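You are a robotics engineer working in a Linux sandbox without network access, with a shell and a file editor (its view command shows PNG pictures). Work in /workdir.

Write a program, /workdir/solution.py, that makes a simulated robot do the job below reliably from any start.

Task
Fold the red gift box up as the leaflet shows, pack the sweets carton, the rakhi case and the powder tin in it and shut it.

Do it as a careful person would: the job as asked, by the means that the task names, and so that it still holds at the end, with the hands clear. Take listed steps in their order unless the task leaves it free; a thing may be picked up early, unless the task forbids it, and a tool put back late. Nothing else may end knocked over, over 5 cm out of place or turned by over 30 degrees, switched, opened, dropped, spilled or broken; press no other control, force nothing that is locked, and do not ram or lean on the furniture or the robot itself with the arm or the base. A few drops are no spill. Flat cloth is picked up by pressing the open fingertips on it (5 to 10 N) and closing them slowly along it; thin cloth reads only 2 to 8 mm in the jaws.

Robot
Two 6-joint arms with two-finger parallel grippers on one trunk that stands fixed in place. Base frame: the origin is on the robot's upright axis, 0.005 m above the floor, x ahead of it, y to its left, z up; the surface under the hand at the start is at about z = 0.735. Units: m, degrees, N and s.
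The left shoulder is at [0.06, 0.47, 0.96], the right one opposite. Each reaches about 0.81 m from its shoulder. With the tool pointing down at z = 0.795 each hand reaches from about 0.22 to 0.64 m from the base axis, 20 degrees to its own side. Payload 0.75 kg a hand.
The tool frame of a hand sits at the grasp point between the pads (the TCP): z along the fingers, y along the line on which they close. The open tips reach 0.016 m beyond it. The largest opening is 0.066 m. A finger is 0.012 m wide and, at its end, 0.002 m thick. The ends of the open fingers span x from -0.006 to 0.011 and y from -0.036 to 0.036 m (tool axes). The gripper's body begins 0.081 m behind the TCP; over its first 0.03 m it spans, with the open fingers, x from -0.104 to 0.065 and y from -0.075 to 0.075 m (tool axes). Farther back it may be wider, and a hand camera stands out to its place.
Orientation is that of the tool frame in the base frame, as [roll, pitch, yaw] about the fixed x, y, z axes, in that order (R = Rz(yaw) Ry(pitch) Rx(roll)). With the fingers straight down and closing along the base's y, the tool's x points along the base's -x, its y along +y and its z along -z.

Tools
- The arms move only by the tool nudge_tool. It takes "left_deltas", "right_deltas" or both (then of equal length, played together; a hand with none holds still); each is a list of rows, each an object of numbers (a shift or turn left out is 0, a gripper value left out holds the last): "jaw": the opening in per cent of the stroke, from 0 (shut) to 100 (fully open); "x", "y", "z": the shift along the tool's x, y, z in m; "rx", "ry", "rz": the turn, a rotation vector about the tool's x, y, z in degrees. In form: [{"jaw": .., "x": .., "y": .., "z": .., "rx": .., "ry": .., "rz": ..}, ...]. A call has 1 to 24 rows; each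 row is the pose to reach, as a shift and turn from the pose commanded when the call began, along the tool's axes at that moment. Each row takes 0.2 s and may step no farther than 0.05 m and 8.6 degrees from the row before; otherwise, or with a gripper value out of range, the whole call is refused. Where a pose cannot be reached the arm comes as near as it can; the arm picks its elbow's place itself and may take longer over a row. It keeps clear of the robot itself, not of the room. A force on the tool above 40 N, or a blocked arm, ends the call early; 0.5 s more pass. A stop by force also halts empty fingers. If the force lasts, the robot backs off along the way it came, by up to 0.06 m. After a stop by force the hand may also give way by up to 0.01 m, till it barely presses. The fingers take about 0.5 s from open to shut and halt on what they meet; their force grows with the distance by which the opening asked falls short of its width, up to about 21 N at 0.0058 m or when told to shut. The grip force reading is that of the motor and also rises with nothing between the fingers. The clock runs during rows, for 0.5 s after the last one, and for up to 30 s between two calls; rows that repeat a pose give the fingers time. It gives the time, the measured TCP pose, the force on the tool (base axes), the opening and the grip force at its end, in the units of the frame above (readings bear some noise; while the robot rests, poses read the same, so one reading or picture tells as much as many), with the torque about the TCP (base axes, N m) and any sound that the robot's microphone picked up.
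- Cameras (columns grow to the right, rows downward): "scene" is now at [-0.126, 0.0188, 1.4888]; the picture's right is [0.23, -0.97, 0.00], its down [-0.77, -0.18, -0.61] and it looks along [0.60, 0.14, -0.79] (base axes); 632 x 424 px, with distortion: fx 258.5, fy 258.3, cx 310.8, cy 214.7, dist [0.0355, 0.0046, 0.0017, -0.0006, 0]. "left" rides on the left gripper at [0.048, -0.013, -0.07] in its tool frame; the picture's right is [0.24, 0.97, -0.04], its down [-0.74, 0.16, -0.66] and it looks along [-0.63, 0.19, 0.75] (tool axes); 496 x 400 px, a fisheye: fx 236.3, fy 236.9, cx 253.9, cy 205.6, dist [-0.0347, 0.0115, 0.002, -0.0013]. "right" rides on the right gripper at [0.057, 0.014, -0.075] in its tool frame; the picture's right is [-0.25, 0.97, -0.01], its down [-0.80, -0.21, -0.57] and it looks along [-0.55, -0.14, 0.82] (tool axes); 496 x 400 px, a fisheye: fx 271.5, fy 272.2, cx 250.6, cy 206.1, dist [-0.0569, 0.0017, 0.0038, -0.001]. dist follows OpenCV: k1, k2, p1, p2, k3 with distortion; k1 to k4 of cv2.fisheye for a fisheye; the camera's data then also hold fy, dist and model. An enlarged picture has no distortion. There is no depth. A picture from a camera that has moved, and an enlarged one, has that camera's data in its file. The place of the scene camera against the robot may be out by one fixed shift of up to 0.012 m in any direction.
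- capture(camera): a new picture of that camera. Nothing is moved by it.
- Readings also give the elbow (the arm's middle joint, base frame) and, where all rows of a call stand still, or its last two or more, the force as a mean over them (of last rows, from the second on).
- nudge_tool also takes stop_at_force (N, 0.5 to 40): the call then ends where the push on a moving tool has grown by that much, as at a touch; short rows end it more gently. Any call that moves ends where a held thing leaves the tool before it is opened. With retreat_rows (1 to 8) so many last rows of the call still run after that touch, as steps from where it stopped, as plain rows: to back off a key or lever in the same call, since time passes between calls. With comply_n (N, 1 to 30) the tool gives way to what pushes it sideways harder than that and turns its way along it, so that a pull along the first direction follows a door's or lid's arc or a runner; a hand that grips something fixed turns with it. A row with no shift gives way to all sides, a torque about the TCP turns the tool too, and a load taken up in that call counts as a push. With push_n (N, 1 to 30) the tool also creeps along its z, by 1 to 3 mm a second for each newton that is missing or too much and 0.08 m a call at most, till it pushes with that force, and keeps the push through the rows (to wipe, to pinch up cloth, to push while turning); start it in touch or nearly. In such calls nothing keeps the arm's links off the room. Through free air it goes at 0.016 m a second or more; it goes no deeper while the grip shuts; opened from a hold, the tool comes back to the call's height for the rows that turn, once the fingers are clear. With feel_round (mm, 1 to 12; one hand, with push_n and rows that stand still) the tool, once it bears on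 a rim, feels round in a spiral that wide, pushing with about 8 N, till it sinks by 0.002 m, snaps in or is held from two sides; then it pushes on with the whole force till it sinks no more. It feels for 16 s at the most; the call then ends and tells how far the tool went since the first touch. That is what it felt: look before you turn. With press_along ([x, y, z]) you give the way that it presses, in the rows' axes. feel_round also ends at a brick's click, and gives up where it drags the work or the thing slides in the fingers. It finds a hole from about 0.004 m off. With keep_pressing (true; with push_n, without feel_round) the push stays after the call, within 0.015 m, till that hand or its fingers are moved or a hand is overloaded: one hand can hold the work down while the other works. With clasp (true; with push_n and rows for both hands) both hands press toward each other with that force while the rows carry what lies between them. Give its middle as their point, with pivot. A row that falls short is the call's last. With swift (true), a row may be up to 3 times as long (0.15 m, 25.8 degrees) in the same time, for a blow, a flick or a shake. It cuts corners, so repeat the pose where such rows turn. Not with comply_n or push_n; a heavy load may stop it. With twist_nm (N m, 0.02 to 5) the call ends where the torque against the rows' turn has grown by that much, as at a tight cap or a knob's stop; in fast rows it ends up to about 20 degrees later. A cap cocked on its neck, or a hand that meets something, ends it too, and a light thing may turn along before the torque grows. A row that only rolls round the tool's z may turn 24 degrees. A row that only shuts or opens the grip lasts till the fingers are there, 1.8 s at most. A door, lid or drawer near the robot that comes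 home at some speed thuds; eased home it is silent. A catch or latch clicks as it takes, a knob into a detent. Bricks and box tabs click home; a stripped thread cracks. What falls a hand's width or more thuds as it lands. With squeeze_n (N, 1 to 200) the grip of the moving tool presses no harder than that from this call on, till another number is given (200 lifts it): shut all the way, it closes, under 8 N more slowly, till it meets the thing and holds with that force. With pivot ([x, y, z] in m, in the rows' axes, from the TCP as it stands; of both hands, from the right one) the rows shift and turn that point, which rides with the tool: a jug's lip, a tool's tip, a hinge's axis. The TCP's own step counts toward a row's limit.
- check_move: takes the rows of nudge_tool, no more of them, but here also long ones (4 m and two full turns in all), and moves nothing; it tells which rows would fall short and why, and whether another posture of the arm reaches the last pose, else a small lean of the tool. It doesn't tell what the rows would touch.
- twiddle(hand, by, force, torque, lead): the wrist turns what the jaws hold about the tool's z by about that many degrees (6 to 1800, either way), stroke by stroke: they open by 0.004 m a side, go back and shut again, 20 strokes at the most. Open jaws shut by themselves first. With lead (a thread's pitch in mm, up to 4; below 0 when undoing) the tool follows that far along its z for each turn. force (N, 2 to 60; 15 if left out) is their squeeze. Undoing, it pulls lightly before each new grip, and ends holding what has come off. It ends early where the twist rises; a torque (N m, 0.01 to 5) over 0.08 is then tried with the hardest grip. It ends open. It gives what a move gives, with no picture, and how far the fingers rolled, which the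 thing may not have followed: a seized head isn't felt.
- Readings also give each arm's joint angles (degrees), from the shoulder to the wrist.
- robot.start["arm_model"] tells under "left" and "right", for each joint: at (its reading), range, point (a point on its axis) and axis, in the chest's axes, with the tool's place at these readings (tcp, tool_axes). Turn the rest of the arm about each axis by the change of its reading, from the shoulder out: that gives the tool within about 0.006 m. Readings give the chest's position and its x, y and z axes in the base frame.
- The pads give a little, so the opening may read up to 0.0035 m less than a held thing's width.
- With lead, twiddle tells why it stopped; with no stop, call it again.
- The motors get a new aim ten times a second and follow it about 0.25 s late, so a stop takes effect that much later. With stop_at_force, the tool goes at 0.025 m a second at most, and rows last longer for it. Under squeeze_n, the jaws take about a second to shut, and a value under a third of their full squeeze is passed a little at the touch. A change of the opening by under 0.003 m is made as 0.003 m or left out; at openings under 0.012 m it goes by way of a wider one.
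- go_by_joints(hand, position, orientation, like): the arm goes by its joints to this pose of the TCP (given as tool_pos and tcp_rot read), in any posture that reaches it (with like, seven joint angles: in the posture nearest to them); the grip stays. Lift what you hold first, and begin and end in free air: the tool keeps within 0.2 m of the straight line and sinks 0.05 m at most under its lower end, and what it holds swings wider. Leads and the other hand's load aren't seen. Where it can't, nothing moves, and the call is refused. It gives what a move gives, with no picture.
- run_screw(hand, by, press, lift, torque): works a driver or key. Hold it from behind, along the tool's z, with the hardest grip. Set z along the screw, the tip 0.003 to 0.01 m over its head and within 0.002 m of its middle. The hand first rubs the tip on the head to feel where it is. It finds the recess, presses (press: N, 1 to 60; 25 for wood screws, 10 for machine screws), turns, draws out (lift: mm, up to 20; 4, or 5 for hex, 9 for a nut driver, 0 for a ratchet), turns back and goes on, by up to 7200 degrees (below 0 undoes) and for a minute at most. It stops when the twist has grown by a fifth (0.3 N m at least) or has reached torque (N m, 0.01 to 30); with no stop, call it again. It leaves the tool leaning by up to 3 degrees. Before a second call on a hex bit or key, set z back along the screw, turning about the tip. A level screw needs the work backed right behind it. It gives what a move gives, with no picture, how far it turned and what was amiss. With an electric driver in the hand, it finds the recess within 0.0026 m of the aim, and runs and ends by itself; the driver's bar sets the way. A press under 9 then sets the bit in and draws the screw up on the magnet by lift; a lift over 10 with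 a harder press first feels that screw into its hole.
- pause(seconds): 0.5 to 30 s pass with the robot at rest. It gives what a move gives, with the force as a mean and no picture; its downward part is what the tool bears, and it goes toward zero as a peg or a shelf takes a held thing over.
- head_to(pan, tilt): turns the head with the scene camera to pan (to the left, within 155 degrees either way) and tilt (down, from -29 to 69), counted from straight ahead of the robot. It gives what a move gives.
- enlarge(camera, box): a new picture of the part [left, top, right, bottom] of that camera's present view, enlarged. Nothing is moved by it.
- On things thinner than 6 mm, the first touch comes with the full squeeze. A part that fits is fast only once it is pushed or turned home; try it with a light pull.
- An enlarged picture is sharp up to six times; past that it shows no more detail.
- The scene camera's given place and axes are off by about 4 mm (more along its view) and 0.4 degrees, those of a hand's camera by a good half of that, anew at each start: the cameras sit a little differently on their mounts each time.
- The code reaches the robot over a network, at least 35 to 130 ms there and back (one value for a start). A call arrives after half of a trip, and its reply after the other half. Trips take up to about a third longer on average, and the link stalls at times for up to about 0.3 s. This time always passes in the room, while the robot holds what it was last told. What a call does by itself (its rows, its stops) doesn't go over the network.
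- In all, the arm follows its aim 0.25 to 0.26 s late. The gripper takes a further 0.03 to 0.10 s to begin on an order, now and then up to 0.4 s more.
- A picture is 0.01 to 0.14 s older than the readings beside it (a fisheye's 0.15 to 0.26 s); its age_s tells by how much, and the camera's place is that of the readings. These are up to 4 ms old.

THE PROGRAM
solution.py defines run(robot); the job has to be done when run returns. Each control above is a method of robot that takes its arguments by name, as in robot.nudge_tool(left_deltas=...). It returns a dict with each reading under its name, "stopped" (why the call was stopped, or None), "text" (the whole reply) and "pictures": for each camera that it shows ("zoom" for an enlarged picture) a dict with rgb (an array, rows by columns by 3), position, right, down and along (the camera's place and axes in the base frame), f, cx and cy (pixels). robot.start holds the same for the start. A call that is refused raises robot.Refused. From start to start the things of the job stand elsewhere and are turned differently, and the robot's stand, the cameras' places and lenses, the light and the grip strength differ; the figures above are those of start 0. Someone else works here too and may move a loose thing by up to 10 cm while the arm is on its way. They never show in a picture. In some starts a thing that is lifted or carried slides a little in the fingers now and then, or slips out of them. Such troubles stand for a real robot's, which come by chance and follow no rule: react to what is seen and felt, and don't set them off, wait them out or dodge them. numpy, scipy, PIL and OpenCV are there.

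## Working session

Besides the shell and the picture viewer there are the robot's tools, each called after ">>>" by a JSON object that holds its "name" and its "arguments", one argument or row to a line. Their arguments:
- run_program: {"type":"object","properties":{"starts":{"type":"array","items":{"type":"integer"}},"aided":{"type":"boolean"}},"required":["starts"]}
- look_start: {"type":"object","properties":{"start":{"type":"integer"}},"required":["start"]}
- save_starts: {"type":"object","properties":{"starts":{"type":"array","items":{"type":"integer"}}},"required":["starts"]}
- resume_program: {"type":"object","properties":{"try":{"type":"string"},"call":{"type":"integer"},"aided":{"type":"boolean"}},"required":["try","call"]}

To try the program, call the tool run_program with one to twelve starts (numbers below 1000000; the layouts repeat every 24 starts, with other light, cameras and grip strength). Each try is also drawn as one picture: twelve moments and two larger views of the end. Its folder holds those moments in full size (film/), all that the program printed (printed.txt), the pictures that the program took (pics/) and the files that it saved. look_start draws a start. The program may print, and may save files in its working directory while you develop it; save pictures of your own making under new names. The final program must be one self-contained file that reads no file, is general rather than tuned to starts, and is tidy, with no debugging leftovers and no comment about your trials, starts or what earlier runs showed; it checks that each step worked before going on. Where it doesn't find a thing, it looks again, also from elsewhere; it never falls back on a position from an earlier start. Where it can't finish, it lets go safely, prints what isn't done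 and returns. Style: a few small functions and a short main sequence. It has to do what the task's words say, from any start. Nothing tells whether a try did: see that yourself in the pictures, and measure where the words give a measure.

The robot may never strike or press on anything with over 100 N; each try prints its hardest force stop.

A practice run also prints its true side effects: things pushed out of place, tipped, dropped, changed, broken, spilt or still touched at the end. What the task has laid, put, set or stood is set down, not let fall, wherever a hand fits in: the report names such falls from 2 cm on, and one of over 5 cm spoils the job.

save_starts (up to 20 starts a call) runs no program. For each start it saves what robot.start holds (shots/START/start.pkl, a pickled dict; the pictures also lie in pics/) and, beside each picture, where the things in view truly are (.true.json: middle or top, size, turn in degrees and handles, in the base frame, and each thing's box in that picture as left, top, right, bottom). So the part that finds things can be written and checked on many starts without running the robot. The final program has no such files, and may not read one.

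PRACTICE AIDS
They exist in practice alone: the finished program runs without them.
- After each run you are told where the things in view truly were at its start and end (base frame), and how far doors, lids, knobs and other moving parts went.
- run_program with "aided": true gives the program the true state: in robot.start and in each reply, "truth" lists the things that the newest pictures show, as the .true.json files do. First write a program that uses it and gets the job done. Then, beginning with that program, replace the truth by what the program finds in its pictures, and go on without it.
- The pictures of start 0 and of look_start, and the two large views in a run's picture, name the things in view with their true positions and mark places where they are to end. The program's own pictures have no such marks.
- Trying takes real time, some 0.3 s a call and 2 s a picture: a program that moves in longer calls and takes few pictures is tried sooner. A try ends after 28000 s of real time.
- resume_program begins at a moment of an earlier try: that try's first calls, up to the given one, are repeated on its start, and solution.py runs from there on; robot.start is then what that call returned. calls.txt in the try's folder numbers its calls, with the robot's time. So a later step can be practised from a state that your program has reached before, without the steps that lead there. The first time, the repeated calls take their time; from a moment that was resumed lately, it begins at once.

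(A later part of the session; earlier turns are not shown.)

```bash
cd /workdir && cat src/a_geom.py src/c_motion.py
```

```text
"""Fold the red gift box, pack three gifts in it and shut it.

Lengths are in millimetres and angles in degrees, except where the robot is called.
Box frame: origin on the table under the middle of the box's floor, y toward the front wall, z up.
A hand's pose is that of the point between its fingertips.
"""
from collections import namedtuple
from contextlib import suppress
from functools import partial
from itertools import product

import cv2
import numpy as np
from numpy.linalg import inv, norm
from scipy.optimize import minimize
from scipy.spatial.transform import Rotation

# ---------------------------------------------------------------- geometry

X, Y, Z = np.eye(3)
DOWN = np.diag([-1.0, 1.0, -1.0])


def rot(vector):
    return cv2.Rodrigues(np.radians(np.asarray(vector, float)))[0]


def rotvec(R):
    return Rotation.from_matrix(R[:3, :3]).as_rotvec(degrees=True)


def pose(p=(0, 0, 0), R=np.eye(3)):
    T = np.eye(4)
    T[:3, :3], T[:3, 3] = R, p
    return T


def offset(six):
    return pose(six[:3], rot(six[3:]))


def about(point, vector):
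    R = rot(vector)
    return pose(point - R @ point, R)


def apply(T, points):
    return np.asarray(points, float) @ T[:3, :3].T + T[:3, 3]


def unit(v):
    return v / (norm(v, axis=-1, keepdims=True) + 1e-12)


def blend(A, B, t):
    return pose(A[:3, 3] + t * (B - A)[:3, 3], A[:3, :3] @ rot(t * rotvec(A[:3, :3].T @ B[:3, :3])))


def wrap(angle, period=360):
    return (angle + period / 2) % period - period / 2


class Block:
    """A cuboid that stands on its frame's origin."""

    def __init__(self, frame, size):
        self.frame, self.size = frame, np.array(size, float)

    def footprint(self):
        return apply(self.frame, list(product((-0.5, 0.5), (-0.5, 0.5), [0])) * self.size)

    def distance(self, points, axes=3):
        """Signed distance from points; with two axes, that from its footprint."""
        gaps = (abs((points - self.frame[:3, 3]) @ self.frame[:3, :3] - Z * self.size / 2) - self.size / 2)[..., :axes]
        return norm(np.maximum(gaps, 0), axis=-1) + np.minimum(gaps.max(-1), 0)

    def clearance(self, points):
        """How far some points keep from it, or how far they would shove it aside."""
        over = apply(inv(self.frame), points)[:, 2] > self.size[2] + 5
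        return np.where(over, self.distance(points), self.distance(points, 2)).min()


# ---------------------------------------------------------------- the arms

HANDS = ("left", "right")
OTHER = {"left": "right", "right": "left"}
SHOULDER = {"left": np.array([60.0, 470, 960]), "right": np.array([60.0, -470, 960])}
UPPER_ARM, FOREARM, ELBOW_BEND = 305.9, 300.0, 11.23
WRIST_TO_TIP, TCP_TO_TIP = np.array([2.6, 0, 215.7]), np.array([2.6, 0, 16.0])


def nearer_hand(point):
    return min(HANDS, key=lambda hand: norm(point - SHOULDER[hand]))


def chain(hand, q):
    """Fingertip pose, elbow, wrist and joint axes at the joint angles q."""
    waist = rot(Z * q[0])
    elbow = SHOULDER[hand] + UPPER_ARM * waist @ rot(Y * (q[1] + ELBOW_BEND))[:, 2]
    forearm = waist @ rot(Y * (q[1] + q[2])) @ rot(Z * q[3])
    wrist = elbow + FOREARM * forearm[:, 2]
    R = forearm @ rot(Y * q[4]) @ rot(Z * q[5])
    axes = np.array([Z, waist[:, 1], waist[:, 1], forearm[:, 2], forearm[:, 1], R[:, 2]])
    return pose(wrist + R @ WRIST_TO_TIP, R), elbow, wrist, axes


def joints(hand, T):
    """Joint angles for a fingertip pose, elbow up and wrist bent down; the arm stretches toward one too far off."""
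    d = T[:3, 3] - T[:3, :3] @ WRIST_TO_TIP - SHOULDER[hand]
    reach = min(norm(d), UPPER_ARM + FOREARM - 0.01)
    waist, slope = np.degrees([np.arctan2(d[1], d[0]), np.arccos(d[2] / norm(d))])
    upper, fore = (np.degrees(np.arccos((a * a + reach * reach - b * b) / (2 * a * reach)))
                   for a, b in ((UPPER_ARM, FOREARM), (FOREARM, UPPER_ARM)))
    M = (rot(Z * waist) @ rot(Y * (slope + fore))).T @ T[:3, :3]
    wrist = np.degrees([np.arctan2(M[1, 2], M[0, 2]), np.arccos(min(M[2, 2], 1)), np.arctan2(M[2, 1], -M[2, 0])])
    return np.array([waist, slope - upper - ELBOW_BEND, upper + fore + ELBOW_BEND, *wrist])


def sag_and_friction(hand, q, push=(0, 0, 0)):
    """How far each joint gives under the arm's weight and the fingertips' push, and how far it trails its command."""
    T, elbow, wrist, axes = chain(hand, q)
    gripper = 0.1 * T[:3, 2] + 0.007 * T[:3, 0]
    forearm = gripper + 1.75e-3 * (wrist - elbow)
    arm = forearm + 3.04e-3 * (elbow - SHOULDER[hand])
    load = (np.cross(Z, [arm, arm, forearm, gripper, gripper, gripper]) * axes).sum(1)
    torque = np.cross(axes, T[:3, 3] - np.array([SHOULDER[hand]] * 2 + [elbow] + [wrist] * 3)) @ push / 1000
    sag = load * [0, 1.02, 0.98, 4.18, 1.58, 0] - torque * [0.25, 0.19, 0.2, 0.45, 0.45, 1.0]
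    return sag, [0.12, 0.19, 0.42, 0.12, 0.17, 0.13] + abs(sag) * [0, 0.59, 0, 0.39, 0, 0]


def hand_balls():
    """Balls (x, y, z, radius, side of the jaw) that fill a shut hand, in the axes of its fingertips."""
    finger = [(0, 0.7 * r, -2.7 * r, r) for r in (2, 3, 4.5)]
    finger += [(s * x, y, z, r) for s in (-1, 1) for x, y, z, r in
               ((4, 1, -3, 1.7), (5, 2, -8, 2.7), (6, 4, -15, 4), (7, 6, -23, 5.5), (9, 8.5, -33, 7.5),
                (11, 12, -46, 10), (16, 14.5, -61, 12), (16, 16, -77, 13))]
    balls = [(x, side * y, z, r, side) for side in (-1, 1) for x, y, z, r in finger]
    balls += [(0, y, -108, 26, 0) for y in (-58, -30, 0, 30, 58)]
    balls += [(0, 0, z, 38, 0) for z in (-145, -180, -215)]
    return np.array(balls + [(50, 0, -95, 25, 0), (-85, 0, -137, 34, 0), (-50, 0, -143, 22, 0)], float)


HAND_BALLS = hand_balls()


def arm_balls(hand, q, opening):
    """Centres and radii of balls that fill an arm."""
    T, elbow, wrist, _ = chain(hand, q)
    links = np.r_[np.linspace(wrist, elbow, 9)[1:], np.linspace(elbow, SHOULDER[hand], 7)[1:], [SHOULDER[hand] - 90 * Z]]
    return (np.r_[apply(T, HAND_BALLS[:, :3] + HAND_BALLS[:, 4:] * Y * opening / 2), links],
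            np.r_[HAND_BALLS[:, 3], [36] * 5, [55] * 3, [45] * 6, 100])


# ---------------------------------------------------------------- the box

CARD = 1.5


def box_panels():
    """name: (parent, outline in the flat blank); an outline's first edge is the crease to its parent."""
    def strip(y0, y1, w0, w1):
        return [(-w0, y0), (w0, y0), (w1, y1), (-w1, y1)]

    panels = {"floor": (None, strip(-74.5, 74.5, 91, 91)),
              "front": ("floor", strip(74.5, 126.5, 91, 91)),
              "rim": ("front", strip(126.5, 131.4, 88.6, 88.6)),
              "inner": ("rim", strip(131.4, 182.3, 88.6, 85.9)),
              "back": ("floor", strip(-74.5, -126.5, 91, 91)),
              "lid": ("back", strip(-126.5, -269, 87.3, 87.3)),
              "flap": ("lid", strip(-269, -313.3, 83.2, 71.5))}
    for side, s in (("far", 1), ("near", -1)):
        for name, parent, outline in (
                ("side", "floor", [(91, -72.3), (91, 72.3), (142.9, 72.3), (142.9, -72.3)]),
                ("front ear", side + " side", [(92.5, 72.3), (141.5, 72.3), (141.5, 112), (131.4, 132.2), (92.5, 132.2)]),
                ("back ear", side + " side", [(92.5, -72.3), (141.5, -72.3), (141.5, -109.2), (131.6, -129.1), (92.5, -129.1)]),
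                ("wing", "lid", [(87.3, -264), (87.3, -129.5), (97, -133), (106.4, -139.4), (120.6, -157.5), (132.4, -181),
                                 (132.4, -246.5)])):
            panels[f"{side} {name}"] = (parent, [(s * x, y) for x, y in outline])
    return {name: (parent, anticlockwise(np.c_[outline, [CARD / 2] * len(outline)]))
            for name, (parent, outline) in panels.items()}


def anticlockwise(corners):
    turning = np.cross(corners[1] - corners[0], corners[2] - corners[1])[2]
    return corners if turning > 0 else np.roll(corners[::-1], 2, axis=0)


PANELS = box_panels()
CREASES = list(PANELS)[1:]


def panel_frames(box, angles):
    """For each panel, the motion that takes it from the flat blank to its place."""
    frames = {"floor": box}
    for name in CREASES:
        parent, corners = PANELS[name]
        frames[name] = frames[parent] @ about(corners[0], unit(corners[1] - corners[0]) * angles.get(name, 0))
    return frames


def edge_points(step=4.0):
    """Points along all panels' edges: place, direction and number of the panel."""
    rows = [(*(a + unit(b - a) * t), *unit(b - a), k)
            for k, (_, corners) in enumerate(PANELS.values())
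            for a, b in zip(corners, np.roll(corners, -1, axis=0)) for t in np.arange(3, norm(b - a) - 2, step)]
    rows = np.array(rows)
    return rows[:, :3], rows[:, 3:6], rows[:, 6].astype(int)


EDGE_AT, EDGE_ALONG, EDGE_PANEL = edge_points()


def cast(frames, origin, rays):
    """Distance to the first panel along each ray and that panel's number (-1 for none)."""
    depth, hit = np.full(len(rays), np.inf), np.full(len(rays), -1)
    for k, (name, (_, corners)) in enumerate(PANELS.items()):
        back = inv(frames[name])
        o, d = apply(back, origin), rays @ back[:3, :3].T
        t = (CARD / 2 - o[2]) / (d[:, 2] + 1e-12)
        inward = np.cross(Z, unit(np.roll(corners, -1, axis=0) - corners))
        inside = ((o + t[:, None] * d) @ inward.T > (corners * inward).sum(1) - 0.8).all(1)
        first = inside & (t > 0) & (t < depth)
        depth[first], hit[first] = t[first], k
    return depth, hit


# ---------------------------------------------------------------- moving

class Failed(Exception):
    """A step did not work."""


def require(condition, complaint):
    if not condition:
        raise Failed(complaint)


DECK = Block(pose([DECK_EDGE - 500, 0, 0]), [1000, 3000, DECK_TOP])
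PLENTY = 25
ASTRAY = 13
FLIPS = np.eye(4), pose(R=rot(180 * Z))


def attitude(azimuth, lean, roll=0):
    """Fingers pointing down, leaning so that they point toward an azimuth, rolled about their length."""
    return rot(Z * azimuth) @ rot(-Y * lean) @ rot(Z * roll) @ DOWN


def lean_of(T):
    return np.degrees(np.arccos(np.clip(-T[2, 2], -1, 1)))


def raised(T, height):
    return pose(Z * height) @ T


def bearing(v):
    return np.degrees(np.arctan2(v[1], v[0]))


def eased(hand, T):
    """A pose in free air, drawn in and turned about the fingertips as far as the joints need."""
    for _ in range(4):
        out = apply(T, -WRIST_TO_TIP) - SHOULDER[hand]
        T = pose(unit(out * [1, 1, 0]) * min(0, 590 - norm(out))) @ T
        q = joints(hand, T)
        T[:3, :3] = chain(hand, np.r_[q[:3], np.clip(q[3:], (-165, 16, -165), (165, 120, 165))])[0][:3, :3]
    return T


def shortfall(margins):
    return (np.maximum(PLENTY - np.asarray(margins), 0) ** 3).sum()


PARK = {"left": pose([250, 560, 1020], attitude(20, 0)), "right": pose([250, -600, 1020], attitude(-20, 0))}


class Rig:
    """The robot, with its arms' sag, friction and calibration errors made up for, and what it knows of the table."""

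    def __init__(self, robot):
        self.robot, self.reply, self.belief = robot, robot.start, Belief()
        self.wide, self.table, self.blocks, self.heard = None, None, {}, ""
        self.command, self.aim, self.heading, self.push, self.bias = {}, {}, {}, {}, {}
        for hand in HANDS:
            self.restart(hand, self.reading(hand))

    def restart(self, hand, command):
        self.command[hand], self.aim[hand] = command, self.q(hand)
        self.heading[hand], self.push[hand], self.bias[hand] = np.zeros(6), np.zeros(3), np.zeros(6)

    def reading(self, hand):
        R = Rotation.from_euler("xyz", self.reply[hand + "_tcp_rot"], degrees=True).as_matrix()
        return pose(1000 * np.array(self.reply[hand + "_tool_pos"]), R) @ pose(TCP_TO_TIP)

    def q(self, hand):
        return joints(hand, self.reading(hand))

    def tip(self, hand):
        return true_tip(self.belief.x, hand, self.q(hand))

    def aimed(self, hand):
        return true_tip(self.belief.x, hand, self.aim[hand])

    def lag(self, hand):
        return norm((self.tip(hand) - self.aimed(hand))[:3, 3])

    def opening(self, hand):
        return 1000 * self.reply[hand + "_grip_width"]

    def solve(self, hand, T):
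        return joints(hand, inv(arm_base(self.belief.x, hand)) @ T) - self.belief.x[ERRORS[hand]][12:]

    def view(self, camera, window=None):
        reply = self.robot.enlarge(camera=camera, box=window) if window else self.robot.capture(camera=camera)
        picture = reply["pictures"]["zoom" if window else camera]
        return View(camera, picture, {h: self.q(h) for h in HANDS}, {h: self.opening(h) for h in HANDS})

    def close_up(self, point, half):
        """An enlarged picture from the head around a point."""
        u, v = self.wide.pixels(apply(inv(camera_pose(self.belief.x, self.wide)), point))
        height, width = self.wide.rgb.shape[:2]
        u, v = int(np.clip(u, 1.5 * half, width - 1.5 * half)), int(np.clip(v, half, height - half))
        return self.view("scene", [u - 3 * half // 2, v - half, u + 3 * half // 2, v + half])

    def overview(self):
        return self.close_up(apply(self.belief.box, (0, -55, 25)), 64)

    def look(self, *hands, doubts=(), shift=4):
        """Update the belief from the head and some hands, searching for the box if need be; returns how far it has moved."""
        belief, before = self.belief, self.belief.box
        views = [self.overview()] + [self.view(hand) for hand in hands]
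        belief.loosen(shift, shift / 2, hands)
        if belief.update(views, doubts) <= SEEN:
            belief.x = locate(belief.x, self.view("scene"), range(-45, 46, 3), 160)
            belief.loosen(10, 4)
            require(belief.update([self.overview()] + views[1:], doubts, FOUND) > FOUND, "the box doesn't look as it should")
        return norm(apply(belief.box, PANELS["floor"][1]) - apply(before, PANELS["floor"][1]), axis=1).max()

    def other_arm(self, hand, poses=()):
        """Balls that fill the arm which is not this hand's, where it is and at some poses to come."""
        other = OTHER[hand]
        balls = [arm_balls(other, joints(other, T), self.opening(other)) for T in [self.aimed(other), *poses]]
        return [np.concatenate(part) for part in zip(*balls)]

    def margins(self, hand, T, opening=66, other=None):
        """The margins that a pose leaves to the joints' ends, the table, the deck, the arm's foot, the things and the other arm."""
        q = joints(hand, T)
        (centres, foot), (radii, foot_radius) = ((part[:-7], part[-1]) for part in arm_balls(hand, q, opening))
        bulky = radii > 20
        margins = [(q[2] - 32) * 1.5, (68 - q[1]) * 5, (170 - q[2]) * 3, min(q[4] - 14, 122 - q[4]) * 2, 166 - abs(q[[3, 5]]).max(),
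                   3 * (605 - norm(apply(T, -WRIST_TO_TIP) - SHOULDER[hand])), (centres[:, 2] - radii)[bulky].min() - self.belief.x[2] - 5,
                   (DECK.distance(centres) - radii).min(), (norm(centres - foot, axis=1) - radii).min() - foot_radius + 5]
        margins += [(block.distance(centres[bulky]) - radii[bulky]).min() for block in self.blocks.values()]
        if other:
            margins.append((norm(centres[:, None] - other[0], axis=2) - radii[:, None] - other[1]).min() - 8)
        return margins

    def cramp(self, hand, poses, opening=66, other=None):
        return shortfall(np.min([self.margins(hand, T, opening, other) for T in poses], axis=0))

    def on_table(self, points):
        """How far points lie, at the least, inside the ground that is known to be table."""
        return min(cv2.pointPolygonTest(self.table, (float(x), float(y)), True) for x, y, _ in points)

    def wait(self, seconds):
        self.reply = self.robot.pause(seconds=seconds)

    def command_for(self, hand, q, push, heading):
        """The pose to command so that the joints, coming with a heading, rest at q while the fingertips push."""
        sag, friction = sag_and_friction(hand, q, push)
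        return chain(hand, q - sag + friction * heading + self.bias[hand])[0]

    def stages(self, hand, path, step, jaws):
        """A path, with an opening at each pose, cut into short steps; the hand stays the way round that it is."""
        stages = [(self.aimed(hand), self.opening(hand))]
        for T, jaw in zip(path, jaws):
            start, opening = stages[-1]
            T = max((T @ flip for flip in FLIPS), key=lambda P: np.vdot(start[:3, :3], P[:3, :3]))
            n = max(norm((T - start)[:3, 3]) / step, norm(rotvec(inv(start) @ T)) / min(7, 1.2 * step),
                    abs(self.solve(hand, T) - self.solve(hand, start)).max() / 10)
            stages += [(blend(start, T, t), opening + t * (jaw - opening)) for t in np.linspace(0, 1, int(n - 1e-6) + 2)[1:]]
        return stages[1:]

    def rows(self, hand, path, step, jaw=None, push=(0, 0, 0)):
        """The commands that take the fingertips along a path and then push with a force.

        jaw is the opening to take at once, or a list of openings to pass through, one for each pose."""
        stages = [(T, opening if np.ndim(jaw) else jaw, self.push[hand] if norm(push) else push)
                  for T, opening in self.stages(hand, path, step, jaw if np.ndim(jaw) else [0] * len(path))]
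        commands = [(self.command[hand], None)]
        for T, opening, force in stages + [(*stages[-1][:2], push)] * (not np.allclose(stages[-1][2], push)):
            before, q = (self.aim[hand], self.push[hand]), self.solve(hand, T)
            strain = sag_and_friction(hand, q, before[1])[0] - sag_and_friction(hand, q, force)[0]
            heading = np.clip(self.heading[hand] + (q - before[0] + strain) / 0.06, -1, 1)
            if step < 10 and norm((self.command_for(hand, *before, heading) - commands[-1][0])[:3, 3]) > 4:
                commands.append((self.command_for(hand, *before, heading), None))
            commands.append((self.command_for(hand, q, force, heading), opening))
            self.aim[hand], self.push[hand], self.heading[hand] = q, np.array(force, float), heading
        rows = []
        for (A, _), (B, opening) in zip(commands, commands[1:]):
            n = int(max(norm((B - A)[:3, 3]) / 46, norm(rotvec(inv(A) @ B)) / 8.3)) + 1
            rows += [(blend(A, B, (i + 1) / n), opening) for i in range(n)]
        return rows

    def send(self, hand, rows, **options):
        while rows:
            shifts = [inv(self.command[hand] @ pose(-TCP_TO_TIP)) @ T @ pose(-TCP_TO_TIP) for T, _ in rows[:24]]
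            n = np.argmax([norm(rotvec(D)) > 100 for D in shifts] + [True])
            self.reply = self.robot.nudge_tool(**{hand + "_deltas": [delta(D, jaw) for D, (_, jaw) in zip(shifts[:n], rows)]}, **options)
            self.command[hand], rows = rows[n - 1][0], rows[n:]
            self.heard += "".join(line for line in self.reply["text"].splitlines() if "heard" in line)
            resting, short = self.command_for(hand, self.q(hand), np.zeros(3), 0), "out of reach" in self.reply["text"]
            if self.reply["stopped"] or short and not np.allclose(shifts, np.eye(4)):
                self.restart(hand, resting)
                raise Failed(self.reply["stopped"] or f"the {hand} arm fell short")
            if short:  # a strained wrist gives way as the jaws open
                self.command[hand] = pose(self.command[hand][:3, 3], resting[:3, :3])

    def move(self, hand, *path, step=25.0, jaw=None, squeeze=25, push=(0, 0, 0), rest=0):
        rows = self.rows(hand, path, step, jaw, push)
        self.send(hand, rows + rows[-1:] * rest, **({} if jaw is None else {"squeeze_n": squeeze}))

    def grip(self, hand, opening, squeeze=25):
        """Open or shut the jaws where they are; returns the opening."""
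        self.send(hand, [(self.command[hand], opening)] * 3, squeeze_n=squeeze)
        return self.opening(hand)

    def clear_height(self):
        """Above this height the fingertips pass over the box and the gifts."""
        return max(edges_in_space(self.belief.x)[0][:, 2].max() + 35, self.belief.x[2] + 75)

    def across(self, hand, start, end, step=1000):
        """Poses along a straight line, turning the way that the joints allow."""
        first, last = (joints(hand, eased(hand, T)) for T in (start, end))
        n = int(max(abs(last - first).max() / 30, norm((end - start)[:3, 3]) / step))
        return [eased(hand, pose((start + t * (end - start))[:3, 3], chain(hand, first + t * (last - first))[0][:3, :3]))
                for t in np.linspace(0, 1, n + 2)]

    def travel(self, hand, T, **options):
        """Go up, across and down to a pose."""
        start, end = (raised(P, max(0, self.clear_height() - P[2, 3])) for P in (self.aimed(hand), T))
        self.move(hand, *self.across(hand, start, end), T, step=40, **options)

    def settle(self, hand, within=0.7):
        """In free air, correct the command until the fingertips are where they should be."""
        goal = self.aimed(hand)
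        require(self.lag(hand) < ASTRAY, f"the {hand} hand isn't where it was sent")
        for _ in range(3):
            if self.lag(hand) < within:
                break
            friction = sag_and_friction(hand, self.q(hand))[1]
            lead = self.aim[hand] - self.q(hand) + friction * self.heading[hand]
            self.heading[hand] = np.clip(lead / friction, -1, 1)
            self.bias[hand] += lead - friction * self.heading[hand]
            self.aim[hand] = self.q(hand)
            self.move(hand, goal, step=9)

    def withdraw(self, hand, distance=50):
        self.move(hand, eased(hand, self.aimed(hand) @ pose(-distance * Z)), rest=1)

    def parked(self, hand):
        return norm((self.aimed(hand) - PARK[hand])[:3, 3]) < 60

    def park(self, hand):
        if not self.parked(hand):
            self.travel(hand, PARK[hand])

    def home(self, hand):
        """Go by the joints to the parking place, which also makes the commanded pose known."""
        T = PARK[hand]
        self.reply = self.robot.go_by_joints(hand=hand, position=(apply(T, -TCP_TO_TIP) / 1000).tolist(),
                                             orientation=Rotation.from_matrix(T[:3, :3]).as_euler("xyz", degrees=True).tolist(),
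                                             like=np.insert(joints(hand, T), 2, 0).tolist())
        self.restart(hand, T)


def delta(D, jaw):
    row = dict(zip(("x", "y", "z", "rx", "ry", "rz"), map(float, [*D[:3, 3] / 1000, *rotvec(D)])))
    return row if jaw is None else row | {"jaw": float(np.clip(jaw / 0.66, 0, 100))}


def let_go(rig):
    """Open the jaws a little, draw both hands back and park them."""
    for hand in HANDS:
        with suppress(Failed, rig.robot.Refused):
            if not rig.parked(hand) and rig.opening(hand) > 0.4:
                rig.grip(hand, rig.opening(hand) + 16)
    for hand in HANDS[::-1]:
        for _ in range(3):
            with suppress(Failed, rig.robot.Refused):
                if not rig.parked(hand):
                    rig.withdraw(hand, 40)
                    rig.park(hand)
                rig.home(hand)
                break
```

```bash
cd /workdir && cat src/e_work.py src/h_main.py src/d_survey.py
```

```text
# ---------------------------------------------------------------- working on the box, with poses in its frame

# What a hand has to do: any one of some ways, each a list of poses, taken either way round; each later way costs a toll more.
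Need = namedtuple("Need", "hand opening ways toll", defaults=[0])
SIDES = {"far side": pose((91, 0, CARD / 2), rot(-90 * Z)), "near side": pose((-91, 0, CARD / 2), rot(90 * Z))}
BEFORE = pose(-50 * Z)
DWELL = 7
STEEP = 43


def folded(angles):
    return panel_frames(np.eye(4), angles)


def astride(point, opening=0, tilt=0):
    """Jaws that close along y, tilted about x, with the fingertip of lesser y on a point (the other for a negative opening)."""
    return pose(point, rot(X * tilt)) @ pose(Y * opening / 2, DOWN)


def slewed(way, yaws):
    """Variants of a way, with the hand turned about the vertical through its fingertips."""
    return [[about(T[:3, 3], Z * yaw) @ T for T in way] for yaw in yaws]


def choose(rig, need, boxes, other=None):
    """The way that leaves the most room with the box at some poses: its cramp and its poses."""
    ways = [[T @ flip for T in way] for way in need.ways for flip in FLIPS]
    cramps = [rig.cramp(need.hand, [box @ T for box in boxes for T in way], need.opening, other) + k // 2 * need.toll
              for k, way in enumerate(ways)]
    return min(cramps), ways[np.argmin(cramps)]


def best_way(rig, need, beside=()):
    """The poses of the way that leaves the most room, also to the other hand at some poses."""
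    box = rig.belief.box
    return choose(rig, need, [box], rig.other_arm(need.hand, [box @ T for T in beside]))[1]


def follow(rig, hand, *path, push=(0, 0, 0), **options):
    box = rig.belief.box
    rig.move(hand, *[box @ T for T in path], push=box[:3, :3] @ push, **options)


def approach(rig, hand, T, jaw, doubts=()):
    """Go to a pose in free air, and make sure from there that the box is still in its place."""
    rig.travel(hand, rig.belief.box @ T, jaw=jaw, rest=1)
    rig.settle(hand, ASTRAY)
    moved = rig.look(hand, doubts=doubts)
    require(moved < 40, "the box was moved")
    if moved > 8:
        follow(rig, hand, T)


def press(rig, need, force, beside=()):
    """Hold the box down; returns the hand's pose."""
    T = best_way(rig, need, beside)[0]
    approach(rig, need.hand, raised(T, 60), need.opening)
    follow(rig, need.hand, raised(T, 12))
    rig.settle(need.hand, 1.2)
    follow(rig, need.hand, T, step=4, push=-force * Z)
    return T


def side_grip(rig, name, y=0):
    """The pose for pinching a side that stands."""
    return pose(Y * y) @ SIDES[name] @ pose(R=rot(X * (rig.belief.angles[name] - 90))) @ astride(25 * Z)


def slide(rig, goal, grips):
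    """Pinch a side and slide the box to another pose."""
    rig.park("left")
    grip = choose(rig, grips, [rig.belief.box, goal])[1][0]
    approach(rig, "right", raised(grip, 55), 36)
    follow(rig, "right", grip, step=15)
    rig.grip("right", 0)
    start = rig.belief.box
    rig.belief.x[[0, 1, 5]] = *goal[:2, 3], bearing(goal[:3, 0])
    rig.move("right", *[blend(start, goal, t) @ raised(grip, 2) for t in np.linspace(0, 1, 5)], goal @ grip, step=10)
    rig.grip("right", 30)
    rig.withdraw("right", 70)
    rig.look("right", shift=10)


def make_room(rig, *needs):
    """If the hands would be cramped where the box is, and a side stands to take it by, slide it to a better place."""
    belief = rig.belief
    grips = Need("right", 36, [[side_grip(rig, name)] for name in SIDES if belief.angles[name] > STEEP])
    points = apply(inv(belief.box), edges_in_space(belief.x)[0][::3])
    borne = np.r_[0.85 * PANELS["floor"][1], [(0, -150, 0), (0, points[:, 1].max(), 0)]]

    def clearances(box):
        return np.array([block.clearance(apply(box, points)) + 10 for block in [DECK, *rig.blocks.values()]]
                        + [rig.on_table(apply(box, borne)) + PLENTY + 15])

    def moved(change):
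        return belief.box @ pose([*change[:2], 0], rot(Z * change[2] / 3))

    def cramp(box):
        return sum(choose(rig, need, [box])[0] for need in needs)

    def cost(change):
        lacking = np.maximum(PLENTY - clearances(belief.box), 0)
        passing = np.min([clearances(moved(t * change)) + (1 - t) * lacking for t in (1 / 3, 2 / 3, 1)], axis=0)
        sliding = 3 * shortfall(passing) + 10 * norm(change) + choose(rig, grips, [belief.box, moved(change)])[0]
        return sliding + cramp(moved(change))

    for _ in range(3):
        worthwhile = 0.7 * cramp(belief.box) - 1500
        if not grips.ways or worthwhile < choose(rig, grips, [belief.box])[0]:
            return
        start = min(np.array(list(product((0, -70, 50), (0, -60, 60), (0, -60, 60)))), key=cost)
        best = minimize(cost, start, method="Nelder-Mead", options={"initial_simplex": start + 25 * np.eye(4, 3), "maxfev": 70})
        if best.fun > worthwhile:
            return
        slide(rig, moved(best.x), grips)


def ramp(start, end, n=12):
    """States of the creases on the way from one to another."""
    return [start | {name: start[name] + t * (end[name] - start[name]) for name in end} for t in np.linspace(0, 1, n)]


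def crease(rig, hand, name, grip, peak, rest):
    """Carry a pinched panel until its creases are overbent, let them take a set, bring it back to about that and let go."""
    angles = rig.belief.angles
    for key in rest:
        rig.belief.expect(key, rest[key], 8)
    follow(rig, hand, *[folded(state)[name] @ grip for state in ramp(angles, peak)], step=10)
    rig.wait(DWELL)
    follow(rig, hand, *[folded(state)[name] @ grip for state in ramp(angles | peak, rest, 6)], step=12)
    rig.grip(hand, 26)
    rig.withdraw(hand, 60)


def bending(name, grips, angles, peak):
    frames = [folded(state)[name] for state in ramp(angles, peak, 6)]
    return Need("right", 20, [[frames[0] @ grip @ BEFORE] + [T @ grip for T in frames] for grip in grips], 500)


def bend(rig, name, grips, peak, rest):
    """Pinch a panel that stands free at one of some grips, given on the flat blank, and crease it."""
    def panel():
        return folded(rig.belief.angles)[name]

    grip = inv(panel()) @ best_way(rig, bending(name, grips, rig.belief.angles, peak))[1]
    approach(rig, "right", panel() @ grip @ BEFORE, 32)
    follow(rig, "right", panel() @ grip @ pose(-35 * Z), panel() @ grip, step=15)
    rig.grip("right", 0, 10)
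    crease(rig, "right", name, grip, peak, rest)
    rig.look("right", doubts=[name])


# ---------------------------------------------------------------- the job

STEPS = [("find the box and the gifts", survey, []),
         ("raise the sides", raise_sides, list(SIDES)),
         ("bring the box between the hands", bring_in_left, []),
         ("turn the front ears in", lambda rig: turn_ears(rig, "front", ON_INNER_WALL), ["far front ear", "near front ear"]),
         ("raise and lock the front wall", lock_front, ["front", "inner", "front", "inner"]),
         ("turn the back ears in", lambda rig: turn_ears(rig, "back", ON_RIM), ["far back ear", "near back ear"]),
         ("raise the back wall and crease the lid", crease_lid, ["back", "lid", "flap", *WING_GRIPS]),
         ("pack the gifts", pack, []),
         ("shut the lid", shut, ["lid", "back", "lid", "flap"])]


def attempt(rig, step, creases):
    """Do a step; after a mishap let go, look at the creases that it works on, and try again. Returns the last complaint, if any."""
    complaint = None
    for _ in range(7):
        try:
            if complaint and rig.table is not None:
                rig.belief.expect("pitch", 0, 0.01)
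                for name in creases:
                    rig.belief.expect(name, rig.belief.angles[name], 15)
                rig.look(doubts=creases, shift=10)
            return step(rig)
        except (Failed, rig.robot.Refused) as mishap:
            complaint = str(mishap)
            let_go(rig)
    return complaint


def run(robot):
    rig = Rig(robot)
    for k, (_, step, creases) in enumerate(STEPS):
        if complaint := attempt(rig, step, creases):
            print(f"Stopped because {complaint}. Not done:", "; ".join(what for what, _, _ in STEPS[k:]))
            return
    let_go(rig)
    print("The box is folded, packed and shut.")

# ---------------------------------------------------------------- getting to know the table

LOOKOUTS = {"right": [((0, -60, 150), 0, 0, -45), ((20, 30, 90), 0, 0, -125), ((0, -30, 70), 80, 30, -165), ((20, -150, 80), 0, 0, -20),
                      ((0, -200, 110), 60, 45, -80), ((-30, -30, 70), -90, 30, 150), ((0, 20, 70), 0, 0, 125), ((0, -60, 60), 0, 25, 0)],
            "left": [((-20, 140, 150), 0, 15, 40), ((0, 80, 90), 0, 25, 0), ((-50, 100, 90), -45, 45, 40), ((-30, 120, 100), 0, 15, 110),
                     ((-30, 100, 90), 50, 35, 10), ((-30, 120, 100), 0, 15, -100), ((-50, 100, 100), -20, 45, -80)]}


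def find_blank(rig):
    """Park the arms and find the flat blank and the leaflet from the head."""
    for hand in HANDS:
        rig.home(hand)
    for pan in (-5, -30, 20):
        rig.reply, rig.belief = rig.robot.head_to(pan=pan, tilt=54), Belief()
        rig.wide = rig.view("scene")
        rig.belief.x = locate(rig.belief.x, rig.wide, range(-180, 180, 4), 500)
        if rig.belief.update([rig.overview()]) > SEEN and (leaflet := find_leaflet(rig.belief.x, rig.wide)):
            rig.blocks = {"leaflet": leaflet}
            return
    raise Failed("the flat box and its leaflet aren't in sight")


def lookout(rig, hand, point, turn, lean, roll):
    """A pose over the blank, drawn toward the arm's own ground as far as need be."""
    point = apply(rig.belief.box, point)
    inward = unit((SHOULDER[hand] - point) * [1, 1, 0])
    poses = [pose(point + inward * nearer + X * aside, attitude(bearing(-inward) + turn, lean, roll * share))
             for nearer, aside, share in product(range(0, 200, 30), (0, 40, -40), (1, 0.8))]
    return min(poses, key=lambda T: rig.cramp(hand, [T]) + 30 * norm(T[:3, 3] - point))


def calibrate(rig, hand):
    """Learn an arm's errors from its camera's pictures of the box."""
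    belief, views = rig.belief, []
    x = belief.x
    for place in LOOKOUTS[hand]:
        rig.travel(hand, lookout(rig, hand, *place), jaw=66, rest=2)
        views.append(rig.view(hand))
        x, cov, share = belief.fit(views, (40, 30, 20, 10, 5, 3, 2)[min(len(views), 3) - 1:], x)
    rig.park(hand)
    _, _, miss, expected = find_edges(belief.x, rig.overview(), 3)
    require((abs(miss) < 1).sum() > SEEN * len(expected), "the box was moved")
    require(share > SEEN, f"the {hand} hand's camera doesn't see the box")
    belief.x, belief.cov = x, cov


def ground(rig, point, name):
    """The point under another at which a gift would stand: on the table, the board or another gift."""
    tops = [block.frame[2, 3] + block.size[2] for other, block in rig.blocks.items()
            if other not in (name, "leaflet") and block.distance(point, 2) < 0]
    return np.array([*point[:2], max(tops, default=rig.belief.x[2])])


def sight(rig, name, view, point, reach):
    """Search a view for a gift around a point and note its place; returns whether it is there."""
    block = spot(rig.belief.x, view, GIFTS[name], point, reach)
    foot = ground(rig, block.frame[:3, 3], name) if "board" in rig.blocks else point
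    if abs(foot[2] - point[2]) > 2:
        block = spot(rig.belief.x, view, GIFTS[name], foot, 30)
    block, share = refine(rig.belief.x, view, GIFTS[name], block)
    if share > GIFTS[name].enough:
        rig.blocks[name] = block
    return share > GIFTS[name].enough


def find_gift(rig, name):
    """Whether the head finds a gift: where it was, else where it seems to be, else anywhere on the table."""
    def places():
        for hand in HANDS:
            rig.park(hand)
            if name in rig.blocks:
                yield rig.blocks[name].frame[:3, 3]
        middle = np.array([450, 0, rig.belief.x[2] + BOARD.height])
        yield spot(rig.belief.x, rig.view("scene"), GIFTS[name], middle, 450).frame[:3, 3]
        for point in middle + grid((-100, 120), (120, -120, 360, -360)).reshape(-1, 3):
            yield spot(rig.belief.x, rig.close_up(point, 60), GIFTS[name], point, 130).frame[:3, 3]

    return any(sight(rig, name, rig.close_up(point, 36), point, 40) for point in places())


def survey(rig):
    """Find the box, calibrate the right arm on it, and find the other things; between them all there is table."""
    find_blank(rig)
    calibrate(rig, "right")
    x = rig.belief.x
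    for name in GIFTS:
        require(find_gift(rig, name), f"the {name} isn't in sight")
    middle = np.mean([rig.blocks[name].frame[:3, 3] for name in GIFTS], axis=0) - Z * BOARD.height
    view = rig.close_up(middle, 64)
    board, share = refine(x, view, BOARD, spot(x, view, BOARD, middle, 90))
    require(share > BOARD.enough, "the board under the gifts isn't in sight")
    rig.blocks |= {"board": board, "leaflet": find_leaflet(x, rig.wide) or rig.blocks["leaflet"]}
    points = np.r_[edges_in_space(x)[0], board.footprint(), rig.blocks["leaflet"].footprint()]
    rig.table = cv2.convexHull(np.float32(points[:, :2]))
```

```bash
cd /workdir && cat src/f_fold.py
```

```text
# ---------------------------------------------------------------- folding

WALL = 52


def rocking(name, y, inset, tilt, opening=66, height=0):
    """Jaws astride a side, with the inner fingertip on the floor, some way in from the crease."""
    return pose(Y * y) @ SIDES[name] @ astride((0, -inset, CARD / 2 + height), opening, tilt)


def stroking(name, angle):
    if angle > STEEP:
        return Need("right", 50, [[rocking(name, y, 26, 40 * t, 66 - 50 * t) for t in np.linspace(0, 1, 5)] for y in (0, -40, 40)], 600)
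    return Need("right", 50, [[rocking(name, y, 3, tilt, 50) for tilt in np.linspace(0, most, 5)]
                              for most, y in product((43, 36, 29), (0, -48, 48))], 1200)


def rock_side(rig, name, angle, way):
    """Pin the floor with one fingertip and rock the hand about it, so that the other finger takes a side up by its edge.

    A low side is squeezed so that its edge doesn't slip; a steep one is pushed on past upright."""
    extent, most, steep = WALL * np.cos(np.radians(angle)), min(lean_of(way[-1]), 36 + angle), angle > STEEP
    inset = min(35, 59 - extent) if steep else max(3, 7 - angle / 4)
    at, wide, down = partial(rocking, name, way[0][1, 3], inset), inset + extent + 7, -22 * Z
    rig.belief.expect(name, 86 if steep else 0.85 * angle + most / 2, 10)
    follow(rig, "right", at(-1.9, wide, 45 + angle / 2), at(-1.9, wide, 12), jaw=wide)
    follow(rig, "right", at(-1.9, wide, 5), step=5)
    rig.settle("right")
    follow(rig, "right", at(-1.9, wide), step=3, push=down)
    try:
        if steep:
            follow(rig, "right", at(24, inset + 19), at(most, 0.55 * inset), step=3, push=down, jaw=[inset + 19, 0.55 * inset], squeeze=9)
        else:
            path = [at(tilt, wide - 7 - tilt / 8) for tilt in np.r_[-1.9, -1.9:-0.1:10j, 2:14:5j, 17:most:7j]]
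            follow(rig, "right", *path, step=4, push=down, jaw=wide - 18, squeeze=7)
        rig.wait(DWELL if steep else 4)
    finally:
        rig.grip("right", rig.opening("right") + 4, 9)
        tilt = min(lean_of(rig.aimed("right")), 35)
        follow(rig, "right", at(tilt, wide), step=4, push=down, jaw=[wide], squeeze=9)
        follow(rig, "right", at(tilt, wide, 25))


def raise_sides(rig):
    def angle():
        return max(0, rig.belief.angles[name])

    for name in sorted(SIDES, key=lambda side: choose(rig, stroking(side, 0), [rig.belief.box])[0]):
        for _ in range(14):
            make_room(rig, stroking(name, angle()))
            approach(rig, "right", raised(best_way(rig, stroking(name, angle()))[0], 45 + angle() / 2), 66, [name])
            if angle() > 82:
                break
            try:
                rock_side(rig, name, angle(), best_way(rig, stroking(name, angle())))
            except Failed:
                let_go(rig)
        require(angle() > 76, f"the {name} doesn't stay up")


def ear_grips(name):
    side, end = np.sign(PANELS[name][1][2, :2])
    return [pose((122 * side, 118 * end, CARD / 2), np.c_[side * Y, -Z, -side * X] @ rot(Y * lean * side * end)) for lean in (20, 0)]


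def ear_needs(rig, end):
    return {name: bending(name, ear_grips(name), rig.belief.angles, {name: 145}) for name in (f"far {end} ear", f"near {end} ear")}


def turn_ears(rig, end, hold):
    """Turn the two ears at one end in, to a little under a right angle, while the left hand holds the box."""
    needs = ear_needs(rig, end)
    make_room(rig, hold._replace(ways=hold.ways[:3]), *needs.values())
    rig.park("right")
    press(rig, hold, 14, [raised(T, height) for need in needs.values() for T in best_way(rig, need) for height in (0, 55)])
    for name in needs:
        side = PANELS[name][0]
        for peak in 143, 152, 160:
            if rig.belief.angles[name] < 74:
                bend(rig, name, ear_grips(name), {name: peak, side: 90}, {name: 85, side: rig.belief.angles[side]})
        require(74 <= rig.belief.angles[name], f"the {name} doesn't stay in")
    rig.park("left")


def front_point(front, slope, radius, below=0, x=-50):
    """A point of the inner wall, which has some slope, when the front wall is raised by an angle."""
    return np.array([x, 74.5, CARD / 2]) + rot(X * front) @ Y * 57 + rot(X * slope) @ [0, radius, -below]


def holding_inner_wall(front, slope):
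    return astride(front_point(front, slope, 29), 0, slope - 90)


def rolled(angle):
    return about(91 * X, Y * angle)


ROLL = 28
ON_INNER_WALL = Need("left", 0, [[pose((x, 168, CARD), attitude(azimuth, lean, roll))]
                                 for x, lean, azimuth, roll in product((0, -65, 65), (30, 18, 40), (-75, -100, -50), (0, 90, 45))])
TAKING_INNER_WALL = Need("left", 56, [[rolled(ROLL) @ astride((-50, 160, 3), 0, -58), holding_inner_wall(0, slope),
                                       holding_inner_wall(72, slope - 11)] for slope in (73, 65, 57)], 6000)
ON_FLOOR = Need("right", 66, [[astride((x, -105, CARD), 66)] for x in (-35, -15)])


def lifting(rig):
    return Need("right", 36, [[rolled(angle) @ side_grip(rig, "near side", -20) for angle in (0, ROLL)]])


def bring_in_left(rig):
    """Bring the box to where both hands can work on its front, and calibrate the left arm there."""
    make_room(rig, TAKING_INNER_WALL, ON_FLOOR, lifting(rig), *ear_needs(rig, "front").values())
    rig.park("right")
    calibrate(rig, "left")


def take_inner_wall(rig):
    """The right hand lifts the box by its near side, so that the left one can pinch the inner wall and set the box down by it."""
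    belief, grip = rig.belief, best_way(rig, lifting(rig))[0]
    approach(rig, "right", raised(grip, 55), 36)
    follow(rig, "right", grip, step=15)
    rig.grip("right", 0)
    follow(rig, "right", *[rolled(angle) @ grip for angle in np.linspace(0, ROLL, 5)], step=10)
    try:
        beneath = best_way(rig, TAKING_INNER_WALL)[0]
        rig.travel("left", belief.box @ pose(60 * Y) @ beneath, jaw=56)
        follow(rig, "left", beneath, step=15)
        follow(rig, "left", rolled(ROLL) @ astride((-50, 157, 12), 0, -58), step=5, jaw=[22])
        require(rig.grip("left", 0, 14) > 0.4, "the left hand missed the inner wall")
    except Failed:
        follow(rig, "left", pose((0, 60, 30)) @ inv(belief.box) @ rig.aimed("left"), jaw=50)
        follow(rig, "right", rolled(ROLL / 2) @ grip, grip, step=10)
        raise
    rig.grip("right", 30)
    rig.withdraw("right", 50)
    follow(rig, "left", rolled(ROLL / 2) @ holding_inner_wall(0, 45), holding_inner_wall(0, 50), step=8)
    for name, angle in ("front", 2), ("rim", 2), ("inner", 45):
        belief.expect(name, angle, 2)
    rig.look(shift=10)


def raise_front(rig):
    """Carry the front wall up by the inner wall, so that it stays part way up."""
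    if rig.belief.angles["front"] < 24:
        make_room(rig, TAKING_INNER_WALL, ON_FLOOR, lifting(rig))
        take_inner_wall(rig)
        press(rig, ON_FLOOR, 20)
        grip = astride(((inv(rig.belief.box) @ rig.aimed("left"))[0, 3], 160.4, CARD / 2), 0, -90)
        slope = 90 - lean_of(choose(rig, TAKING_INNER_WALL, [rig.belief.box])[1][1])
        follow(rig, "left", folded({"inner": slope})["inner"] @ grip, step=5, rest=12)
        rig.belief.expect("inner", slope - 3, 5)
        crease(rig, "left", "inner", grip, {"front": 72, "rim": 0, "inner": slope - 83}, {"front": 40, "rim": 0, "inner": slope - 58})
        rig.look("left", doubts=["front"])
    require(rig.belief.angles["front"] >= 24, "the front wall doesn't stay up")


def curling(front, slope, radius):
    """Pose and opening with the upper fingertip behind the inner wall and the lower one outside the front wall."""
    point = front_point(front, slope, radius, 1, -62)
    opening = max(10, (77.5 - point[1]) / np.cos(np.radians(40)))
    return astride(point, opening, -40), opening


def on_rim(x, lean, pitch=0):
    """Shut fingers that lie aslant on the front wall's rim, with the box pitched up on its front edge."""
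    return astride([x, 60.25, -4.5] + rot(-X * pitch) @ Z * 53.5, 0, -lean)


CURL, CURL_OPENINGS = zip(*[curling(*stage) for stage in (
    (21, 21, 56), (28, 28, 40), (50, 70, 39), (66, 98, 39), (78, 128, 37), (83, 155, 34), (85, 178, 31), (86, 195, 29))])
ROLLING = Need("left", 44, slewed(CURL, (12, 24)))
CLAMPING = Need("right", 34, [[astride((62, 45, z), 34) for z in (95, 25, 14, 4)]])
ON_CREST = Need("left", 0, slewed([raised(on_rim(-62, 48), 2)], (12, 24)))
ON_RIM = Need("left", 0, slewed([on_rim(-20, 52)], (0, 12, -12)) + slewed([on_rim(-45, 52)], (0, 12, 24)))


def latch(rig):
    """With the rolled wall pinched and pressed down, ease the pinch until the tabs spring into their slots."""
    crest = press(rig, ON_CREST, 10)
    for force, opening in product((26, 30, 20, 33), (7, 7.5, 6.5)):
        follow(rig, "left", crest, step=4, push=-force * Z, rest=3)
        rig.grip("right", opening)
        if rig.heard.count("click") > 1:
            return
        rig.grip("right", 0)
    require("click" in rig.heard, "the inner wall's tabs don't click home")


def lock_front(rig):
    """Push the front wall up, roll the inner wall over the ears and click its tabs home."""
    belief = rig.belief
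    raise_front(rig)
    make_room(rig, ROLLING, ON_FLOOR, CLAMPING, ON_CREST)
    if not norm(rig.push["right"]):
        press(rig, ON_FLOOR, 20)
    curl = best_way(rig, ROLLING, best_way(rig, CLAMPING, CURL[-1:]))
    clamp = best_way(rig, CLAMPING, curl[-1:])
    approach(rig, "left", raised(curl[0], 10), 30)
    follow(rig, "left", *curl, jaw=CURL_OPENINGS, step=7)
    rig.travel("right", belief.box @ clamp[0], jaw=34)
    rig.settle("right", 1.2)
    rig.heard = ""
    follow(rig, "right", clamp[1], step=6)
    follow(rig, "left", pose((0, 5, 10)) @ curl[-1], pose((0, 50, 50)) @ curl[-1])
    for lower in clamp[2:]:
        if rig.grip("right", 0) > 7:
            rig.grip("right", rig.opening("right") + 5)
            follow(rig, "right", lower, step=4)
    require(rig.grip("right", 0) < 9, "the inner wall doesn't go down")
    belief.x[:3] = apply(belief.box, -10 * Y)
    for name, angle in TRAY.items():
        belief.expect(name, angle, 1)
    latch(rig)
    rig.park("left")
    rig.grip("right", 26)
    rig.withdraw("right", 90)
    rig.look("right", doubts=["front"])
    require(belief.angles["front"] > 84, "the front wall sprang open")


TRAY = {name: 89.7 for name in ("front", "rim", "inner", *SIDES, "far front ear", "near front ear")}
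FLAP_GRIP = pose((0, -293, CARD / 2), attitude(90, 90, -90))
PITCH = 18
LID_PEAK = {"back": 90, "lid": 30, "flap": 0}
TAKING_FLAP = Need("right", 50, [[pose((0, -290, 85), attitude(90, 55, -90)), folded({"back": 50, "lid": 17})["flap"] @ FLAP_GRIP,
                                  folded(LID_PEAK)["flap"] @ FLAP_GRIP]])
WING_GRIPS = {name: [pose((122 * s, -234, CARD / 2), attitude(90 + s * lean, 90, 90)) for lean in (20, 10)]
              for name, s in (("far wing", 1), ("near wing", -1))}
WINGS = [bending(name, grips, {"back": 37, "lid": 16, name: 0}, {name: 146}) for name, grips in WING_GRIPS.items()]


def raise_back(rig):
    """The left hand tips the tray on its front edge, so that the right one can pinch the flap and raise the back wall by it."""
    def pitch(*angles):
        for angle in angles:
            shift = (on_rim(0, 0, angle) - on_rim(0, 0))[:3, 3]
            follow(rig, "left", pose(shift) @ rim, step=3, push=rot(-X * (max(angle, 3) - 3)) @ Z * -15)

    belief = rig.belief
    if belief.angles["back"] < 24:
        make_room(rig, ON_RIM, TAKING_FLAP, *WINGS)
        rig.travel("right", belief.box @ pose((0, -80, 45)) @ best_way(rig, TAKING_FLAP)[0], jaw=50)
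        rim = press(rig, ON_RIM, 15)
        pitch(PITCH / 3, PITCH * 2 / 3, PITCH)
        for name, angle in ("pitch", PITCH - 2), ("back", -3), ("lid", -1), ("flap", -1), ("far wing", 0), ("near wing", 0):
            belief.expect(name, angle + belief.angles.get(name, 0), 3)
        rig.look("right")
        R = attitude(90, 55, -90)
        end = apply(inv(belief.box) @ belief.frames["flap"], (0, -313.3, CARD / 2))
        belief.expect("pitch", 0, 0.01)
        require(end[2] > 45, "the tray didn't tip")
        follow(rig, "right", pose(end - 25 * R[:, 2], R), pose(end + 20 * R[:, 2], R), step=15)
        rig.grip("right", 0, 12)
        for name, angle in ("back", 25), ("lid", 8), ("flap", 5):
            belief.expect(name, angle, 3)
        follow(rig, "right", folded(belief.angles)["flap"] @ FLAP_GRIP, step=12)
        pitch(PITCH / 2, 0)
        crease(rig, "right", "flap", FLAP_GRIP, LID_PEAK, {"back": 42, "lid": 17, "flap": 0})
        rig.look("right", doubts=["back"])
    require(belief.angles["back"] >= 24, "the back wall doesn't stay up")


def crease_lid(rig):
    """Fold the lid's wings and its flap in."""
    belief = rig.belief
    raise_back(rig)
    for name, enough in [("far wing", 78), ("near wing", 78), ("flap", 52)]:
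        for more in 0, 8, 16:
            if belief.angles[name] < enough:
                if not norm(rig.push["left"]):
                    make_room(rig, ON_RIM, *WINGS)
                    press(rig, ON_RIM, 15)
                lid = {key: belief.angles[key] for key in ("back", "lid")}
                if name == "flap":
                    bend(rig, name, [pose((20, -298, CARD / 2), attitude(90, 90, 90))],
                         {key: angle - 4 for key, angle in lid.items()} | {name: 108 + more}, lid | {name: 63})
                else:
                    bend(rig, name, WING_GRIPS[name], {name: 147 + more}, lid | {name: 87})
        require(belief.angles[name] >= enough, f"the {name} doesn't stay in")
    rig.park("left")


def tucking(back, lid, flap, x=50):
    """Open jaws that span the lid's corner, one fingertip on the flap and the other finger on the lid."""
    point = apply(folded({"back": back, "lid": lid, "flap": flap})["flap"], (x, -296, 0))
    return astride(point, -58, min(50, 180 - back - lid - np.degrees(np.arcsin(27 * np.sin(np.radians(flap)) / 58))))


def on_lid(lid, tilt):
    return astride(apply(folded({"back": 90, "lid": lid})["lid"], (50, -212, 0)), 58, tilt)


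LID_DOWN = 176.5
TIP_ON_RIM = Need("left", 0, [[pose((-76, 71, 53.5), attitude(azimuth, 36, 90))] for azimuth in (-60, -45)])
SHUTTING = Need("right", 58, [[tucking(37, 16, 60), tucking(72, 32, 65), tucking(89, 60, 100), tucking(89, 78, 106), on_lid(90, 0)]])


def tuck(rig):
    """Carry the lid over by its corner, so that the wings slip in; bend the flap in behind the front wall; push the lid down."""
    def now():
        return [rig.belief.angles[name] for name in ("back", "lid", "flap")]

    make_room(rig, TIP_ON_RIM, SHUTTING)
    way = best_way(rig, SHUTTING._replace(ways=[[tucking(*now()), *SHUTTING.ways[0]]]), TIP_ON_RIM.ways[0])
    approach(rig, "right", way[0] @ pose(-70 * Z), 58)
    rim = press(rig, TIP_ON_RIM, 12, way)
    back, lid, flap = now()
    stages = [(back, lid, flap), (54, 24, flap + 5), (72, 32, flap + 5), (82, 37, flap + 5), (89, 42, 75), (90, 48, 88),
              (90, 54, 100), (89, 60, 110), (88, 65, 114), (88, 71, 114), (87, 76, 113), (89, 78, 106)]
    path = [tucking(*stage) for stage in stages if sum(stage[:2]) >= back + lid]
    follow(rig, "right", path[0] @ pose(-40 * Z))
    for name in "back", "lid", "flap", *WING_GRIPS, "far back ear", "near back ear":
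        rig.belief.expect(name, 89, 6 if name in ("back", "lid", "flap") else 2)
    follow(rig, "right", *path, on_lid(78, 15), step=8)
    follow(rig, "left", raised(rim, 7), pose((-30, 60, 47)) @ rim)
    follow(rig, "right", on_lid(90, 0), step=5, rest=3)
    rig.withdraw("right", 90)
    rig.park("left")


def shut(rig):
    """Shut the lid, and see that it stays down with nothing sticking out."""
    belief = rig.belief
    if belief.angles["lid"] < 30:
        crease_lid(rig)
    if belief.angles["back"] + belief.angles["lid"] <= LID_DOWN:
        tuck(rig)
    rig.look("right", doubts=["lid", "flap"])
    require(belief.angles["back"] + belief.angles["lid"] > LID_DOWN, "the lid doesn't stay down")
    views = [rig.overview(), rig.view("right")]
    for name in "flap", *WING_GRIPS:
        require(likeliest(belief.x, name, range(0, 56, 3), views)[1] < 30, f"the {name} is outside the box")
```

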